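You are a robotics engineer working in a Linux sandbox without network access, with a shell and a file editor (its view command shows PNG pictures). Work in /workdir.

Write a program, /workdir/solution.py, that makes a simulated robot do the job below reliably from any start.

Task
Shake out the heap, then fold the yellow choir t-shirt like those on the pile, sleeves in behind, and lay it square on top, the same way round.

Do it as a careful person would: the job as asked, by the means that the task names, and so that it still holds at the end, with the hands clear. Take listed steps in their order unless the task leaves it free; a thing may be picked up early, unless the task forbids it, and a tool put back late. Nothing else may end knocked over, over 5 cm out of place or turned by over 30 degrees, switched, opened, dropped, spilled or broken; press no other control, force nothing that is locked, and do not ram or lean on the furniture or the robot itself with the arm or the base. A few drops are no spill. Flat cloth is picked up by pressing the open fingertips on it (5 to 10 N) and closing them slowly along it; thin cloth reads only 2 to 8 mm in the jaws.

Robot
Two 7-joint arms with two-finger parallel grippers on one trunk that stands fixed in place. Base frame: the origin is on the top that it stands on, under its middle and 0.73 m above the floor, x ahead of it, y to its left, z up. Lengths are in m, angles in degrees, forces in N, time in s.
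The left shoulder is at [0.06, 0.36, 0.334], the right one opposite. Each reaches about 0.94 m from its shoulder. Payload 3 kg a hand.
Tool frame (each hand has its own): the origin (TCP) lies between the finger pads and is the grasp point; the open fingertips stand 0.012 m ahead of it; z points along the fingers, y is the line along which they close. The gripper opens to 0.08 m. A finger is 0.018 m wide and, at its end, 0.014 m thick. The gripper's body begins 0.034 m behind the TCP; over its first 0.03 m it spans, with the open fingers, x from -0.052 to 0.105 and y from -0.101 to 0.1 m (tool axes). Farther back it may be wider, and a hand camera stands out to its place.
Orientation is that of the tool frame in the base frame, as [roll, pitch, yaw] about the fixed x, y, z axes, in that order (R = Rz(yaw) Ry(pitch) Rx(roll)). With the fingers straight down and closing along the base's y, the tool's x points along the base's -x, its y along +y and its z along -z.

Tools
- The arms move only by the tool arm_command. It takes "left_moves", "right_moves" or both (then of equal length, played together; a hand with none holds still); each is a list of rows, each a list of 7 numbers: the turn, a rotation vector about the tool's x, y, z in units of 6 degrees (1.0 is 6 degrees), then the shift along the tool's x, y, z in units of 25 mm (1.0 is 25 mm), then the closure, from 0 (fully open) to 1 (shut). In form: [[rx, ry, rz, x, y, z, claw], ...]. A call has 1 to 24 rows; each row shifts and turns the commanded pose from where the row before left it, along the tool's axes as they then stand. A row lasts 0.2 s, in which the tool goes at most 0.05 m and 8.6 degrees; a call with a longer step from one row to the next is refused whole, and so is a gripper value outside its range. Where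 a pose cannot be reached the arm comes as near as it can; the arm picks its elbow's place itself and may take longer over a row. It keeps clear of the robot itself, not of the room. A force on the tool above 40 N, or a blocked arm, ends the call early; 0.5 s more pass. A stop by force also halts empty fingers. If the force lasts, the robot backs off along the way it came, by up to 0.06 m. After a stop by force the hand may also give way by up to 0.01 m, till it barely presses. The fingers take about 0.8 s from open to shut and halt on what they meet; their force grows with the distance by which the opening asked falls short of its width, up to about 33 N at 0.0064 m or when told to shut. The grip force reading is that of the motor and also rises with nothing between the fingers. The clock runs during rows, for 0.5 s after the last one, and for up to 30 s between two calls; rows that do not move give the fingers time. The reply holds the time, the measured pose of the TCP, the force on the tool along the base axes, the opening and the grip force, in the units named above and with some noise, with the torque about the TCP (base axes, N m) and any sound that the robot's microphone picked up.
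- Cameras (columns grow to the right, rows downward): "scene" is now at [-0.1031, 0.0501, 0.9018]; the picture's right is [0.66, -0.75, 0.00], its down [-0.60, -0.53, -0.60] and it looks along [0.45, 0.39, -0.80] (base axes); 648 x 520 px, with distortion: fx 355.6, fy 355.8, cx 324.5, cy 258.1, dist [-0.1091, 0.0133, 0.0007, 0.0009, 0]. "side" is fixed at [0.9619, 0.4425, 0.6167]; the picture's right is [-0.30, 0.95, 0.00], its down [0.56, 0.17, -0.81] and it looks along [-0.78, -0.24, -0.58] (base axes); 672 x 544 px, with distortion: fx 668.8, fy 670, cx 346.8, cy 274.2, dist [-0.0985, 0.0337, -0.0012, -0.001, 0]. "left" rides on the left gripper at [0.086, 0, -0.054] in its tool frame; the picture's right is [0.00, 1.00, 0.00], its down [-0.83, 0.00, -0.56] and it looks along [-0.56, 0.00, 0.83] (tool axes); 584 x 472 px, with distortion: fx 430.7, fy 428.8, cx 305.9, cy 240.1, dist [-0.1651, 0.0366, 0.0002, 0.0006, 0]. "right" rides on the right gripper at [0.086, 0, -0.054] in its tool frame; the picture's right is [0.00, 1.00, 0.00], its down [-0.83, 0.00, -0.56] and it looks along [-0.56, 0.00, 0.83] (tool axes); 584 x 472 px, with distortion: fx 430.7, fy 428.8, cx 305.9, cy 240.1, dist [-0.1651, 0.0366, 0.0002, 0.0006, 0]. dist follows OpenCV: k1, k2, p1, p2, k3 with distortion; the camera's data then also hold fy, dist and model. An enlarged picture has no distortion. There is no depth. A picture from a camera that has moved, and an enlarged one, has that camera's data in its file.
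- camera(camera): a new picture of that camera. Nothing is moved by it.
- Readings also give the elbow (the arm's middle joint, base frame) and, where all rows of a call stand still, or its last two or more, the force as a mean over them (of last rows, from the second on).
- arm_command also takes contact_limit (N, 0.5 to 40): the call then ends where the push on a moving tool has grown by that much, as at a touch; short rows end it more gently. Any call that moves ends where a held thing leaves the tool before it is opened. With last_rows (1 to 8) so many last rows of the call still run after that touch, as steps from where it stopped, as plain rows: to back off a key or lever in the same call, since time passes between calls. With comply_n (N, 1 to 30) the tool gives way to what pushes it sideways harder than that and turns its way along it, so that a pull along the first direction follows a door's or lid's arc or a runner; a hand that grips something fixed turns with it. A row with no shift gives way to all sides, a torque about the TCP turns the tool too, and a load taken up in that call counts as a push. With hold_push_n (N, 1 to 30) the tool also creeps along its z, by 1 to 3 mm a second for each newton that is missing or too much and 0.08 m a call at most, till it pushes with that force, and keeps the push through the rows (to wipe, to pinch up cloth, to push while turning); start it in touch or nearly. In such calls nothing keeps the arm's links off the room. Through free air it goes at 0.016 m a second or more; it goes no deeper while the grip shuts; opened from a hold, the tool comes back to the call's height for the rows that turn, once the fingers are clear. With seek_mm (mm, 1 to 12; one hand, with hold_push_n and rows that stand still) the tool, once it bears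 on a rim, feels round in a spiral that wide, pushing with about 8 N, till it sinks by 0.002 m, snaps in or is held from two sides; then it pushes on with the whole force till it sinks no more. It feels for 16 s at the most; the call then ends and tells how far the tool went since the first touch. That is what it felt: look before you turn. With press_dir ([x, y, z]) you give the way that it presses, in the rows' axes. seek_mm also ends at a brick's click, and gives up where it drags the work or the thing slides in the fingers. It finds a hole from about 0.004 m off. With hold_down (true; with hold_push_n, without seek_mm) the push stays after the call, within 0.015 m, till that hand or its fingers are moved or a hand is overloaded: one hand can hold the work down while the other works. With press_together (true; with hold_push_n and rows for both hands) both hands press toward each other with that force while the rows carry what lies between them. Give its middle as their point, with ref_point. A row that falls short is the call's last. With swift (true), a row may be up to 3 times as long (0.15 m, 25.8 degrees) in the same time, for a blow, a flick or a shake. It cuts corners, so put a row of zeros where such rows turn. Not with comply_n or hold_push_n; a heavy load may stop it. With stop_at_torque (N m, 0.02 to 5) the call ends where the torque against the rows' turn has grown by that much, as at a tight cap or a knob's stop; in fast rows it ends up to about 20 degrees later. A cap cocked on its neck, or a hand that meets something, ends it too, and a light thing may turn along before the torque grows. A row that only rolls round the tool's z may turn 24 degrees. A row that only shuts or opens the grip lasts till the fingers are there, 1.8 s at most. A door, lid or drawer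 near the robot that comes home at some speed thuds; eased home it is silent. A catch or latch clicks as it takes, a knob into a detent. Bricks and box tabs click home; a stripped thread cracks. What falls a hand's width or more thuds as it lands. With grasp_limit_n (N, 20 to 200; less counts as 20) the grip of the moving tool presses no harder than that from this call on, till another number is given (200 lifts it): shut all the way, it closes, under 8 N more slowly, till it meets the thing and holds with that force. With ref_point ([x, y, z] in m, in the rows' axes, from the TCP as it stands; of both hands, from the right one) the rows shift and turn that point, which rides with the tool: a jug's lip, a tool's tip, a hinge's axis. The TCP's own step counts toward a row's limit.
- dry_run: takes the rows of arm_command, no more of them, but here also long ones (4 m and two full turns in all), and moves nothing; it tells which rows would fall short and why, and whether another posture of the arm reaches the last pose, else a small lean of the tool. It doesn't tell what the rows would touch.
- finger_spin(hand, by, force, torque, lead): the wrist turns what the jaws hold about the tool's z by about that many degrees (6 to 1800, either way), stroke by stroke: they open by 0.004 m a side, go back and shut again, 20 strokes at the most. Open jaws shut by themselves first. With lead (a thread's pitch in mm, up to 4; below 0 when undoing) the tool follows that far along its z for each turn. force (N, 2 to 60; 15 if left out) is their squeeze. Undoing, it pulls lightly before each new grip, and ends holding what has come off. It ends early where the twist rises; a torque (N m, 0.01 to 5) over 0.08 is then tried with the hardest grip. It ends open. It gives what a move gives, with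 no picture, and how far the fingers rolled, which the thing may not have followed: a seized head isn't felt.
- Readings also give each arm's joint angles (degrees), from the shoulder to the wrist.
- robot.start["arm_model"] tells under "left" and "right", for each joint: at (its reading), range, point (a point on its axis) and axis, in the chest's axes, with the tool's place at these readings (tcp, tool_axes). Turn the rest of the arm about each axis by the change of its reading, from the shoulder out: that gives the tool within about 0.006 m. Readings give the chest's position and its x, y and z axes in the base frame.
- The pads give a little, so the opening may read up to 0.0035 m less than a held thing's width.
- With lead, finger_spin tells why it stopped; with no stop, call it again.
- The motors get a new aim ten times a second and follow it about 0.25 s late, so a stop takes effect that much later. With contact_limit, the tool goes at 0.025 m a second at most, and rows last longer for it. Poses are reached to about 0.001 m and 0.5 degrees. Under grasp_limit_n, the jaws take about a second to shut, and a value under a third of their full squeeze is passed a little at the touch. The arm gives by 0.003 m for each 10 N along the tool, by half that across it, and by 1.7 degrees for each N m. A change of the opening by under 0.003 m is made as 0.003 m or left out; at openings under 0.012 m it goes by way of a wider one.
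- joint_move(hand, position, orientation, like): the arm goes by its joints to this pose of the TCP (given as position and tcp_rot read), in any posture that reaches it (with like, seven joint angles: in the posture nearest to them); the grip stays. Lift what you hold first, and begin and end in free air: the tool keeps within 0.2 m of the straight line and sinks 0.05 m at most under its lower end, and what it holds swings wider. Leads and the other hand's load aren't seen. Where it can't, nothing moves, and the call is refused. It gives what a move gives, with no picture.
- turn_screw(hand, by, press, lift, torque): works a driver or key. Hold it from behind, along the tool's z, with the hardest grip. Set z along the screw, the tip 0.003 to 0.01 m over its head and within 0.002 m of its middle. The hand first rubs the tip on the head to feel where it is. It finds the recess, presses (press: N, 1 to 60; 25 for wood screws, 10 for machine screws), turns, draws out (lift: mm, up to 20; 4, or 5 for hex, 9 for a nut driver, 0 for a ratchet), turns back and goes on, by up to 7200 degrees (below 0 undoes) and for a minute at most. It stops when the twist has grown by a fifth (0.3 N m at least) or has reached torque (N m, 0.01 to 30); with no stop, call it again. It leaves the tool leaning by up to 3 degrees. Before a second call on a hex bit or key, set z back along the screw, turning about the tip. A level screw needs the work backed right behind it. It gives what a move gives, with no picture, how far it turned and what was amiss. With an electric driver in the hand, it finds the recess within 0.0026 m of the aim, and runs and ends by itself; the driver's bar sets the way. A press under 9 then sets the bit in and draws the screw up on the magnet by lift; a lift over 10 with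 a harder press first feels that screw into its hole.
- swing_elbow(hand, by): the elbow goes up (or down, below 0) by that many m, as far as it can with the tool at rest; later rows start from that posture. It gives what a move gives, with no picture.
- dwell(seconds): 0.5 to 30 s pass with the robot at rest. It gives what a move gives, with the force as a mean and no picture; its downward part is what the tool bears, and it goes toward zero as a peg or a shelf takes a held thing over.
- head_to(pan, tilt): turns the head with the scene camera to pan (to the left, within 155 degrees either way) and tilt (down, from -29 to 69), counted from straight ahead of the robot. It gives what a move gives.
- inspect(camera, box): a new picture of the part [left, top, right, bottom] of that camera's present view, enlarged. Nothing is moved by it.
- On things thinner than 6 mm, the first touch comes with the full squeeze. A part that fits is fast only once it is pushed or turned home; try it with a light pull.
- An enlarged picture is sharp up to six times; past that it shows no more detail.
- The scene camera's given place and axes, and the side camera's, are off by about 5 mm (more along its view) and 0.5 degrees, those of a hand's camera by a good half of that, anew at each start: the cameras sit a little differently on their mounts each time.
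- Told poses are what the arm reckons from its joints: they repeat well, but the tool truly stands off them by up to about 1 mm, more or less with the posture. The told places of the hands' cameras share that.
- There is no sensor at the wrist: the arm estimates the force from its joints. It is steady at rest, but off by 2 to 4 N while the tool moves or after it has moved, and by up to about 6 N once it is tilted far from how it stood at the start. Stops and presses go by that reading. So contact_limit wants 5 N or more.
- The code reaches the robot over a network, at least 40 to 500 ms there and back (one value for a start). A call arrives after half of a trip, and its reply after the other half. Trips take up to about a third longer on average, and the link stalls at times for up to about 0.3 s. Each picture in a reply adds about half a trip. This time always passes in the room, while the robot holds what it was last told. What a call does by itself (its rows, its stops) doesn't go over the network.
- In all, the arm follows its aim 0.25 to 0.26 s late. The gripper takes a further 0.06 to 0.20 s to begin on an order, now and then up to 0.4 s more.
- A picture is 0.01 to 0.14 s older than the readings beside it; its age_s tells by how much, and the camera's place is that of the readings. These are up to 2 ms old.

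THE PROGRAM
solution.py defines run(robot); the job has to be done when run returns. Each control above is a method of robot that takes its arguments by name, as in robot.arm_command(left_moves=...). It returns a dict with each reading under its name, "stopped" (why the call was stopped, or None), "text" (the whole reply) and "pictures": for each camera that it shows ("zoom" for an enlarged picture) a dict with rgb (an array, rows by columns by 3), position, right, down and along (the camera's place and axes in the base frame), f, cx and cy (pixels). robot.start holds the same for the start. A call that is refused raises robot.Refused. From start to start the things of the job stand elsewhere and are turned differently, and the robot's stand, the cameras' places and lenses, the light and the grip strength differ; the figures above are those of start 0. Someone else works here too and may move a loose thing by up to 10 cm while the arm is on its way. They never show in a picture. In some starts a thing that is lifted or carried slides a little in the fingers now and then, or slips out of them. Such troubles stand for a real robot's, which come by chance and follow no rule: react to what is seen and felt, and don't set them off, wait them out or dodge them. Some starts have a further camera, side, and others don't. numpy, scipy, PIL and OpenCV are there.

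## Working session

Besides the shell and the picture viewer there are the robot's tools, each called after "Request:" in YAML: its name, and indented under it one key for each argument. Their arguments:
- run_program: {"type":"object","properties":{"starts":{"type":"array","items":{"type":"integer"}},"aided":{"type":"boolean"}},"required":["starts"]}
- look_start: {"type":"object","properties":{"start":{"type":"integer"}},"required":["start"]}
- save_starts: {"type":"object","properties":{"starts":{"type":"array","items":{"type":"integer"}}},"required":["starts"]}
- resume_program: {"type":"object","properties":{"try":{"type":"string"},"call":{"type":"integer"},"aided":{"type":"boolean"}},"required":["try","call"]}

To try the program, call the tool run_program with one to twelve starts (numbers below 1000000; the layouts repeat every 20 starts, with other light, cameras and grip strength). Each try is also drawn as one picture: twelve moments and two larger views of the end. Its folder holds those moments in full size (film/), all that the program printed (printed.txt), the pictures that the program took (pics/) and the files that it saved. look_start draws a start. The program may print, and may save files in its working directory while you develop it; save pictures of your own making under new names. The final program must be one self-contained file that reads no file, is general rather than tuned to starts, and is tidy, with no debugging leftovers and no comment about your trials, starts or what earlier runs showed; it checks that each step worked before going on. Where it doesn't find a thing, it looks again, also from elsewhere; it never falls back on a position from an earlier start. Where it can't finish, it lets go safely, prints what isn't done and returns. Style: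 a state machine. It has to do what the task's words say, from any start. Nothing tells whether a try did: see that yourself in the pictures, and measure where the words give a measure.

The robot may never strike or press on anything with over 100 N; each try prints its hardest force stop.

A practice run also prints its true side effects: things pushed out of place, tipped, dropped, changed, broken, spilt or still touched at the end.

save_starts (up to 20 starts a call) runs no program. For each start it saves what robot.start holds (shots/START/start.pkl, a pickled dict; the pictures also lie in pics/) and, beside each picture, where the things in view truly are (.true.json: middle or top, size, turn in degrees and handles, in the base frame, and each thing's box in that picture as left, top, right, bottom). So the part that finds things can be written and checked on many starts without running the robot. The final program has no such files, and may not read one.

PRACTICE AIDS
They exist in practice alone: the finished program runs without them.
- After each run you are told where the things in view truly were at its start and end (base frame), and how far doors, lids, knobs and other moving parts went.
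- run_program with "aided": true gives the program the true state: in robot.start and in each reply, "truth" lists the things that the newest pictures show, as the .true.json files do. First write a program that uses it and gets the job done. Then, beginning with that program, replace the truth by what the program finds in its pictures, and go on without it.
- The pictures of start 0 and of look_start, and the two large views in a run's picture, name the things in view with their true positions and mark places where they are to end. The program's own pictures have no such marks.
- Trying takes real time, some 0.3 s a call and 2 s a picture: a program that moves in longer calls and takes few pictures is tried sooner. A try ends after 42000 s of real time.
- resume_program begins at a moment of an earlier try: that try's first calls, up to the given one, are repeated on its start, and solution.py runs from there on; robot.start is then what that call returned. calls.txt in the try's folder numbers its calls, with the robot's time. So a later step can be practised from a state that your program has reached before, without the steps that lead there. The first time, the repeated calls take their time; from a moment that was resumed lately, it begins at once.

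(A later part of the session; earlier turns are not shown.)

View /workdir/dev/v.png

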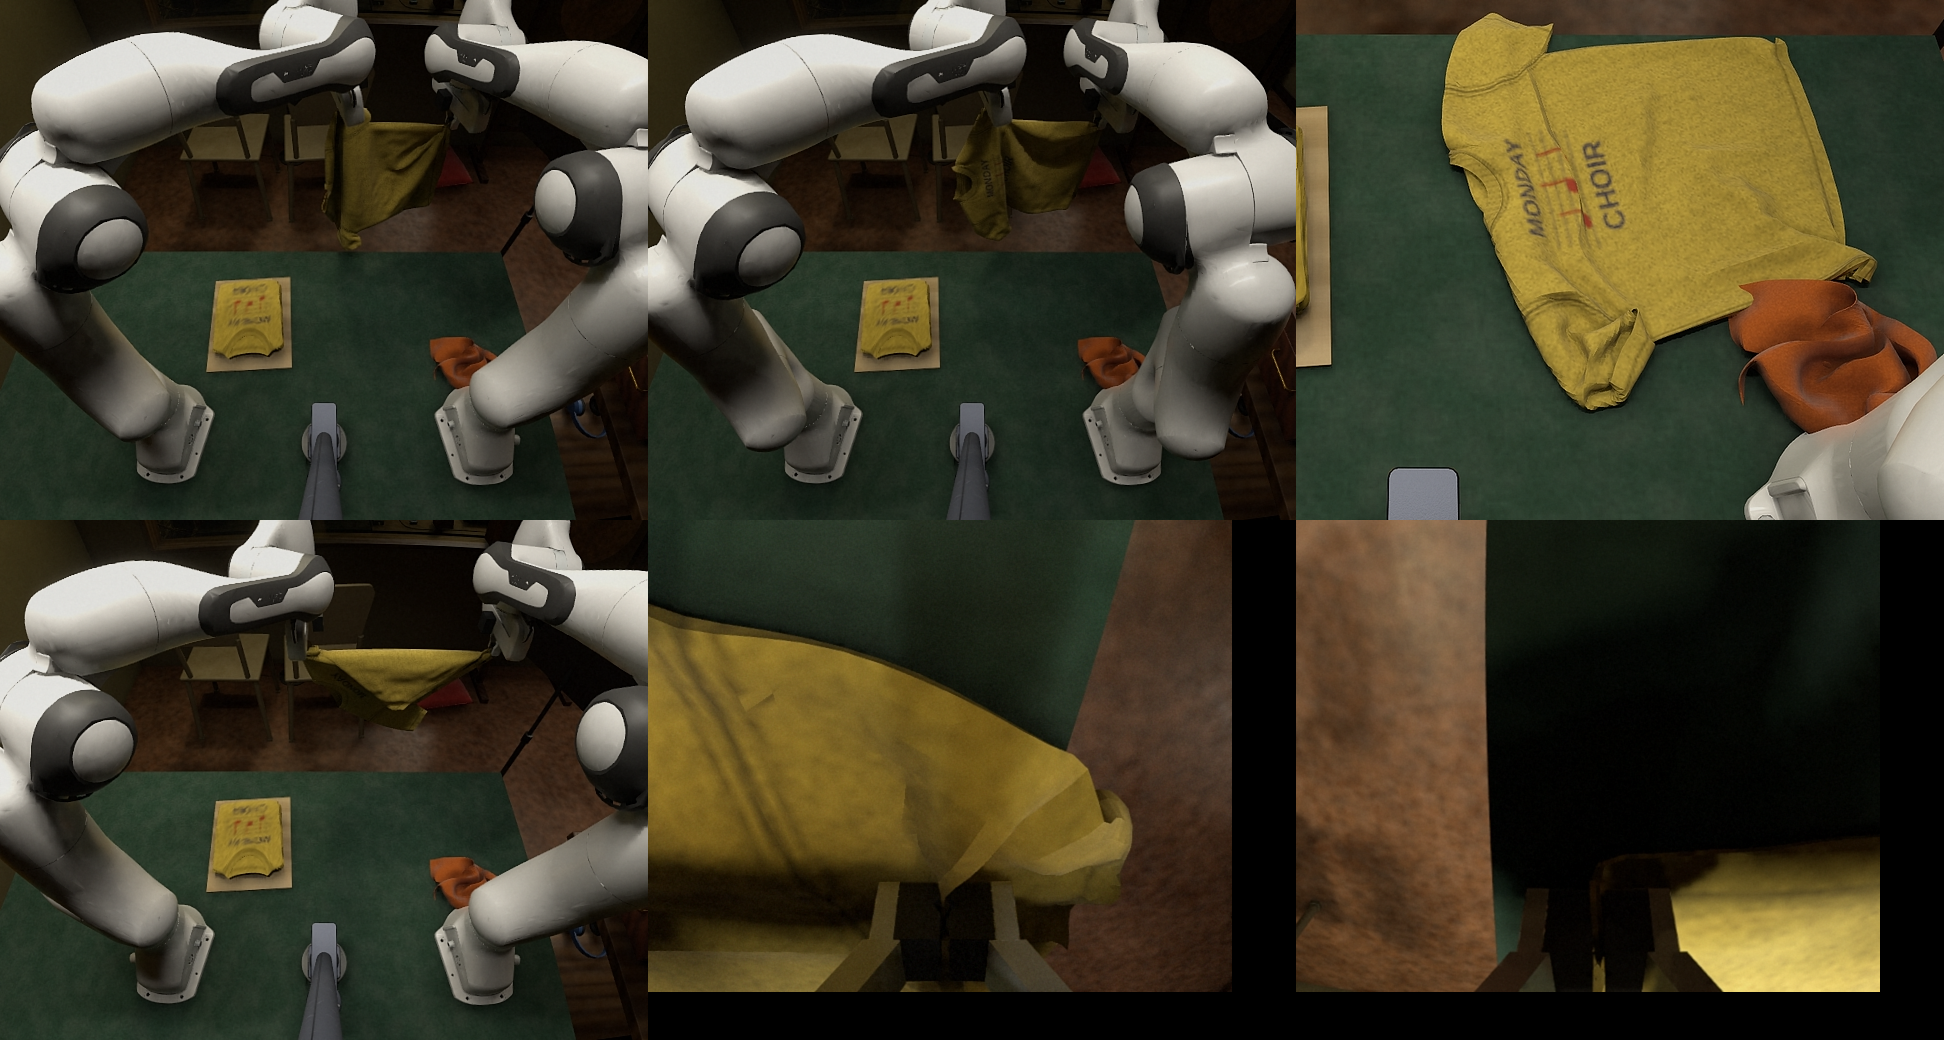

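```bash
cd /workdir; ls -la . dev runs /tmp/m; cat dev/lib0.py dev/lib1.py
```

```text
.:
total 40
drwxr-xr-x  7 agent agent  4096 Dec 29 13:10 .
drwxr-xr-x 22 root  root   4096 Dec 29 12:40 ..
drwxr-xr-x  3 agent agent  4096 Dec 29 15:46 dev
drwxr-xr-x  2 agent agent  4096 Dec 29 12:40 pics
drwxr-xr-x 35 agent agent  4096 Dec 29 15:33 runs
drwxr-xr-x 22 agent agent  4096 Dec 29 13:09 shots
-rw-r--r--  1 agent agent 10095 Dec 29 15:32 solution.py
drwxr-xr-x  3 agent agent  4096 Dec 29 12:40 start0

/tmp/m:
total 26576
drwxr-xr-x 4 agent agent    4096 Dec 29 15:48 .
drwxrwxrwt 5 root  root     4096 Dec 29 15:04 ..
drwxr-xr-x 2 agent agent    4096 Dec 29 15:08 a
-rw-r--r-- 1 agent agent 1013227 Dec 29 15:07 ah.pkl
drwxr-xr-x 2 agent agent    4096 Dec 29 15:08 b
-rw-r--r-- 1 agent agent 1013227 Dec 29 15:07 bh.pkl
-rw-r--r-- 1 agent agent 1013227 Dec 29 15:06 d0.pkl
-rw-r--r-- 1 agent agent 1013143 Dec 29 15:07 d1.pkl
-rw-r--r-- 1 agent agent 1013078 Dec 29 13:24 d2.pkl
-rw-r--r-- 1 agent agent 1013143 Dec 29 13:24 d3.pkl
-rw-r--r-- 1 agent agent 1013153 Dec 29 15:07 f1.pkl
-rw-r--r-- 1 agent agent    1956 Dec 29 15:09 f1.py
-rw-r--r-- 1 agent agent 1013153 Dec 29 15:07 f1z.pkl
-rw-r--r-- 1 agent agent 1013133 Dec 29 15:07 f2.pkl
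-rw-r--r-- 1 agent agent    2623 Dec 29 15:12 f2.py
-rw-r--r-- 1 agent agent 1013133 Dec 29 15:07 f3.pkl
-rw-r--r-- 1 agent agent    1634 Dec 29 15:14 f3.py
-rw-r--r-- 1 agent agent 1013153 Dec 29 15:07 f4.pkl
-rw-r--r-- 1 agent agent    1587 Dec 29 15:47 f4.py
-rw-r--r-- 1 agent agent 1013153 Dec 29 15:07 f4z.pkl
-rw-r--r-- 1 agent agent 1013133 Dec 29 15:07 f5.pkl
-rw-r--r-- 1 agent agent    1842 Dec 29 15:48 f5.py
-rw-r--r-- 1 agent agent 1013153 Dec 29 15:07 f6.pkl
-rw-r--r-- 1 agent agent 1013153 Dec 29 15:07 f6z.pkl
-rw-r--r-- 1 agent agent  829329 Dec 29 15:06 g1_left.pkl
-rw-r--r-- 1 agent agent  829319 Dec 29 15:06 g2_right.pkl
-rw-r--r-- 1 agent agent  829319 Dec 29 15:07 g3_left.pkl
-rw-r--r-- 1 agent agent  829336 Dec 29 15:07 g4_left.pkl
-rw-r--r-- 1 agent agent  829336 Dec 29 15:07 g4_right.pkl
-rw-r--r-- 1 agent agent  829336 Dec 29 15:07 g5_left.pkl
-rw-r--r-- 1 agent agent  829336 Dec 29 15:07 g5_right.pkl
-rw-r--r-- 1 agent agent 1013248 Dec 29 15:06 h0.pkl
-rw-r--r-- 1 agent agent 1013133 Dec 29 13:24 h1.pkl
-rw-r--r-- 1 agent agent     868 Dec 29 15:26 k1.py
-rw-r--r-- 1 agent agent     854 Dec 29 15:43 k2.py
-rw-r--r-- 1 agent agent 1013143 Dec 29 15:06 l0.pkl
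-rw-r--r-- 1 agent agent 1013133 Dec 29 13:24 l1.pkl
-rw-r--r-- 1 agent agent    9463 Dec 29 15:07 log.txt
-rw-r--r-- 1 agent agent 1013078 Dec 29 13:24 p0.pkl
-rw-r--r-- 1 agent agent 1013078 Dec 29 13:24 p1.pkl
-rw-r--r-- 1 agent agent     455 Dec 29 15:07 t.py

dev:
total 14588
drwxr-xr-x 3 agent agent    4096 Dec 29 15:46 .
drwxr-xr-x 7 agent agent    4096 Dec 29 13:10 ..
-rw-r--r-- 1 agent agent   12245 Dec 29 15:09 cloth.py
-rw-r--r-- 1 agent agent     991 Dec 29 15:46 collide.py
-rw-r--r-- 1 agent agent     863 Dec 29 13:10 e1.py
-rw-r--r-- 1 agent agent     674 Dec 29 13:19 e2.py
-rw-r--r-- 1 agent agent    5458 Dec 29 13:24 e3.py
-rw-r--r-- 1 agent agent    8063 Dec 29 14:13 e4.py
-rw-r--r-- 1 agent agent    1576 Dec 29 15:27 e5.py
-rw-r--r-- 1 agent agent    2276 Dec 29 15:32 e6.py
-rw-r--r-- 1 agent agent    3456 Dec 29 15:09 free.py
drwxr-xr-x 2 agent agent    4096 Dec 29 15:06 heaps
-rw-r--r-- 1 agent agent   12029 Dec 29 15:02 jit.py
-rw-r--r-- 1 agent agent    2045 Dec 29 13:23 kin.py
-rw-r--r-- 1 agent agent     556 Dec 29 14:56 lg.py
-rw-r--r-- 1 agent agent    5347 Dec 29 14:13 lib0.py
-rw-r--r-- 1 agent agent    2472 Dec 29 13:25 lib1.py
-rw-r--r-- 1 agent agent 2510818 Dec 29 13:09 m_scene0.png
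-rw-r--r-- 1 agent agent 2558456 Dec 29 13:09 m_scene1.png
-rw-r--r-- 1 agent agent 2603050 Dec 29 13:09 m_side0.png
-rw-r--r-- 1 agent agent 2618009 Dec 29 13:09 m_side1.png
-rw-r--r-- 1 agent agent     184 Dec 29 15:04 matplotlib_free.py
-rw-r--r-- 1 agent agent   12942 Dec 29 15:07 mock.py
-rw-r--r-- 1 agent agent    2120 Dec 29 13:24 mock0.py
-rw-r--r-- 1 agent agent    5831 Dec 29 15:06 render.py
-rw-r--r-- 1 agent agent 2347990 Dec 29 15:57 v.png
-rw-r--r-- 1 agent agent 2150427 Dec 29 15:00 v2.png
-rw-r--r-- 1 agent agent    2338 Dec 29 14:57 vis.py

runs:
total 140
drwxr-xr-x 35 agent agent 4096 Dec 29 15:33 .
drwxr-xr-x  7 agent agent 4096 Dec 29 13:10 ..
drwxr-xr-x  4 agent agent 4096 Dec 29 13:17 002_start0
drwxr-xr-x  4 agent agent 4096 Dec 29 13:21 003_start1
drwxr-xr-x  4 agent agent 4096 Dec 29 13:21 003_start10
drwxr-xr-x  4 agent agent 4096 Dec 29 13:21 003_start12
drwxr-xr-x  4 agent agent 4096 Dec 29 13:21 003_start13
drwxr-xr-x  4 agent agent 4096 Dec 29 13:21 003_start15
drwxr-xr-x  4 agent agent 4096 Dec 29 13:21 003_start18
drwxr-xr-x  4 agent agent 4096 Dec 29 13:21 003_start19
drwxr-xr-x  4 agent agent 4096 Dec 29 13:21 003_start2
drwxr-xr-x  4 agent agent 4096 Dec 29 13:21 003_start3
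drwxr-xr-x  4 agent agent 4096 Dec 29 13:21 003_start5
drwxr-xr-x  4 agent agent 4096 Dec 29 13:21 003_start6
drwxr-xr-x  4 agent agent 4096 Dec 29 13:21 003_start7
drwxr-xr-x  4 agent agent 4096 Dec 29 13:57 004_start0
drwxr-xr-x  4 agent agent 4096 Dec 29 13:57 004_start1
drwxr-xr-x  4 agent agent 4096 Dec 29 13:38 004_start2
drwxr-xr-x  4 agent agent 4096 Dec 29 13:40 004_start3
drwxr-xr-x  4 agent agent 4096 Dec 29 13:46 004_start6
drwxr-xr-x  4 agent agent 4096 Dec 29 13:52 004_start8
drwxr-xr-x  4 agent agent 4096 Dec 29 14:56 005_start0
drwxr-xr-x  4 agent agent 4096 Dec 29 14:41 005_start1
drwxr-xr-x  4 agent agent 4096 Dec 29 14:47 005_start2
drwxr-xr-x  4 agent agent 4096 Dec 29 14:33 005_start3
drwxr-xr-x  4 agent agent 4096 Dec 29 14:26 005_start6
drwxr-xr-x  4 agent agent 4096 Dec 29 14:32 005_start8
drwxr-xr-x  3 agent agent 4096 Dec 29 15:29 006_start0
drwxr-xr-x  3 agent agent 4096 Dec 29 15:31 007_start1
drwxr-xr-x  4 agent agent 4096 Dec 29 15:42 008_start0
drwxr-xr-x  4 agent agent 4096 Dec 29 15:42 008_start1
drwxr-xr-x  4 agent agent 4096 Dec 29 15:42 008_start2
drwxr-xr-x  4 agent agent 4096 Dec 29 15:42 008_start3
drwxr-xr-x  4 agent agent 4096 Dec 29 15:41 008_start6
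drwxr-xr-x  4 agent agent 4096 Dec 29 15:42 008_start8
import time, pickle
import numpy as np
import cv2
from scipy.spatial.transform import Rotation as Rot, Slerp

HANDS = ("left", "right")

def down(yaw=0.0, pitch=0.0, roll=0.0):
    """Fingers down, turned by yaw about z; pitch>0 leans the fingertips forward (+x before yaw)."""
    return (Rot.from_euler("z", yaw, degrees=True) * Rot.from_euler("y", -pitch, degrees=True)
            * Rot.from_euler("x", roll, degrees=True) * Rot.from_matrix(np.diag([-1.0, 1.0, -1.0])))

class Bot:
    def __init__(self, robot):
        self.r = robot
        self.last = robot.start
        self.claw = {h: float(np.clip(1 - self.last[h + "_finger_gap"] / 0.08, 0, 1)) for h in HANDS}
        for h in HANDS:
            if self.claw[h] > 0.8: self.claw[h] = 1.0
            if self.claw[h] < 0.02: self.claw[h] = 0.0
        self.n = 0
        self.cmd = {h: (self.mpos(h), self.mrot(h)) for h in HANDS}
        self.t0 = time.time()
    def pos(self, h): return self.cmd[h][0]
    def rot(self, h): return self.cmd[h][1]
    def mpos(self, h): return np.array(self.last[h + "_position"], float)
    def mrot(self, h): return Rot.from_euler("xyz", self.last[h + "_tcp_rot"], degrees=True)
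    def gap(self, h): return self.last[h + "_finger_gap"]
    def force(self, h): return np.array(self.last[h + "_contact_force"], float)
    def note(self, rep):
        if "left_position" in rep and "right_position" in rep: self.last = rep
        else: self.last = {**self.last, **rep}
        return rep
    def show(self, tag=""):
        L = self.last
        print(f"[{tag}] t={L['time_s']:.1f} real={time.time()-self.t0:.0f} stop={L.get('stopped')}", *[
            f"\n    {h} p={L[h+'_position']} r={L[h+'_tcp_rot']} F={L[h+'_contact_force']} gap={L[h+'_finger_gap']} q={L[h+'_joint angles']}" for h in HANDS], flush=True)
    def rows(self, h, poses):
        p, R = self.pos(h), self.rot(h)
        out = []
        for q, S, c in poses:
            out.append([*(np.degrees((R.inv() * S).as_rotvec()) / 6), *(R.inv().apply(q - p) / 0.025), float(c)])
            p, R = q, S
        return [[float(v) for v in r] for r in out]
    def play(self, paths, **kw):
        n = max(len(v) for v in paths.values())
        paths = {h: list(v) + [v[-1]] * (n - len(v)) for h, v in paths.items()}
        allrows = {h: self.rows(h, v) for h, v in paths.items()}
        for i in range(0, n, 24):
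            rep = self.note(self.r.arm_command(**{h + "_moves": v[i:i + 24] for h, v in allrows.items()}, **kw))
            for h, v in paths.items():
                w = v[min(i + 23, n - 1)]
                self.claw[h] = w[2]; self.cmd[h] = (np.array(w[0], float), w[1])
                err = np.linalg.norm(self.mpos(h) - w[0]); er = np.degrees((self.mrot(h).inv() * w[1]).magnitude())
                if err > 0.008 or er > 3: log("   short", h, np.array(w[0], float), self.mpos(h), er, [l for l in rep["text"].split("\n") if ":" not in l or len(l) > 90])
                if rep["stopped"] or "hold_push_n" in kw: self.cmd[h] = (self.mpos(h), self.mrot(h))
            if rep["stopped"]:
                log("STOPPED", rep["stopped"]); break
        return rep
    def go(self, step=0.045, turn=8.0, hold=0, kw=None, **goals):
        """goals: hand=[(pos, rot or None, claw or None), ...] waypoints, played in step."""
        goals = {h: (g if isinstance(g, list) else [g]) for h, g in goals.items()}
        cur = {h: (self.pos(h), self.rot(h), self.claw[h]) for h in goals}
        paths = {h: [] for h in goals}
        for k in range(max(len(g) for g in goals.values())):
            nxt = {}
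            for h, g in goals.items():
                w = tuple(g[min(k, len(g) - 1)]) + (None, None)
                nxt[h] = tuple(cur[h][j] if w[j] is None else w[j] for j in range(3))
                nxt[h] = (np.array(nxt[h][0], float),) + nxt[h][1:]
            n = max(1, *[int(np.ceil(max(np.linalg.norm(nxt[h][0] - cur[h][0]) / step,
                    np.degrees((cur[h][1].inv() * nxt[h][1]).magnitude()) / turn) - 1e-6)) for h in goals])
            for h in goals:
                (p, R, c), (q, S, d) = cur[h], nxt[h]
                rv = (R.inv() * S).as_rotvec()
                for i in range(1, n + 1):
                    f = i / n
                    paths[h].append((p + (q - p) * f, R * Rot.from_rotvec(rv * f), c + (d - c) * f))
            cur = nxt
        for h in goals: paths[h] += [paths[h][-1]] * hold
        return self.play(paths, **(kw or {}))
    def grip(self, n=1, **claws):
        return self.play({h: [(self.pos(h), self.rot(h), self.claw[h] + (c - self.claw[h]) * (i + 1) / n) for i in range(n)] for h, c in claws.items()})
    def cam(self, name, tag=None):
        rep = self.r.camera(camera=name)
        pic = rep["pictures"][name]
        if tag:
            pickle.dump({"pic": pic, "truth": rep.get("truth"), "read": {k: v for k, v in self.last.items() if k != "pictures"}}, open(f"{tag}_{name}.pkl", "wb"))
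        if rep.get("truth") and getattr(self, "verbose", False):
            for t in rep["truth"] if isinstance(rep["truth"], list) else rep["truth"].get("things", []):
                if t["name"].startswith("yellow"): print("   truth", tag, {k: v for k, v in t.items() if k not in ("name", "box")})
        return pic
    def head(self, pan, tilt): return self.note(self.r.head_to(pan=pan, tilt=tilt))

def project(pic, P):
    P = np.asarray(P, float) - pic["position"]
    z = P @ pic["along"]; x = P @ pic["right"] / z; y = P @ pic["down"] / z
    if pic.get("dist") is not None:
        k1, k2, p1, p2, k3 = pic["dist"]; r2 = x * x + y * y; s = 1 + k1 * r2 + k2 * r2 * r2 + k3 * r2 ** 3
        x, y = x * s + 2 * p1 * x * y + p2 * (r2 + 2 * x * x), y * s + p1 * (r2 + 2 * y * y) + 2 * p2 * x * y
    return np.stack([pic["f"] * x + pic["cx"], pic.get("fy", pic["f"]) * y + pic["cy"]], -1)

def yellow(rgb):
    f = cv2.GaussianBlur(rgb.astype(np.float32), (0, 0), 0.8)
    r, g, b = f[..., 0], f[..., 1], f[..., 2]
    return ((g - b) / (r + g + b + 2) > 0.21) & (r > 0.95 * g) & (g > 0.66 * r) & (r > 20)

def plane_mask(pic, P):
    uv = project(pic, P).astype(np.float32)
    return cv2.remap(yellow(pic["rgb"]).astype(np.uint8), uv[..., 0], uv[..., 1], cv2.INTER_NEAREST)

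def biggest(m):
    n, lab, st, _ = cv2.connectedComponentsWithStats(cv2.morphologyEx(m, cv2.MORPH_OPEN, np.ones((2, 2), np.uint8)))
    return lab == 1 + np.argmax(st[1:, 4]) if n > 1 else lab > 0

def things(rep):
    t = rep.get("truth") or []
    return t if isinstance(t, list) else t["things"]

def look(b, tag, box=None):
    rep = b.r.inspect(camera="scene", box=box) if box else b.r.camera(camera="scene")
    pic = rep["pictures"]["zoom" if box else "scene"]
    tr = [t for t in things(rep) if t["name"].startswith("yellow")]
    pickle.dump({"pic": pic, "truth": rep.get("truth"), "read": {k: v for k, v in b.last.items() if k != "pictures"}}, open(f"{tag}.pkl", "wb"))
    b.truth = tr[0] if tr else None
    if tr: log(tag, "own", tr[0]["own_corners"], "neck", tr[0]["neck"], "open", tr[0]["lies_open"])
    return pic

LOG = []
def log(*a):
    LOG.append(" ".join(str(np.round(v, 3).tolist()) if isinstance(v, (np.ndarray, np.floating, float)) else str(v) for v in a))
    open("log.txt", "w").write("\n".join(LOG) + "\n")

def st(b, tag):
    L = b.last
    log(f"[{tag}] t={L['time_s']:.1f} real={time.time()-b.t0:.0f} stop={L.get('stopped')}", *[
        f"| {h[0]} p={L[h+'_position']} F={L[h+'_contact_force']} gap={L[h+'_finger_gap']} ex={L[h+'_elbow'][0]}" for h in HANDS])

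def outward(h, p, tilt, yaw=0.0):
    """fingers down with the given yaw, then leaned away from the shoulder"""
    d = np.array([p[0] - 0.06, p[1] - (0.36 if h == "left" else -0.36), 0]); d /= np.linalg.norm(d)
    return Rot.from_rotvec(np.cross(d, [0, 0, 1]) * np.radians(tilt)) * down(yaw)
```

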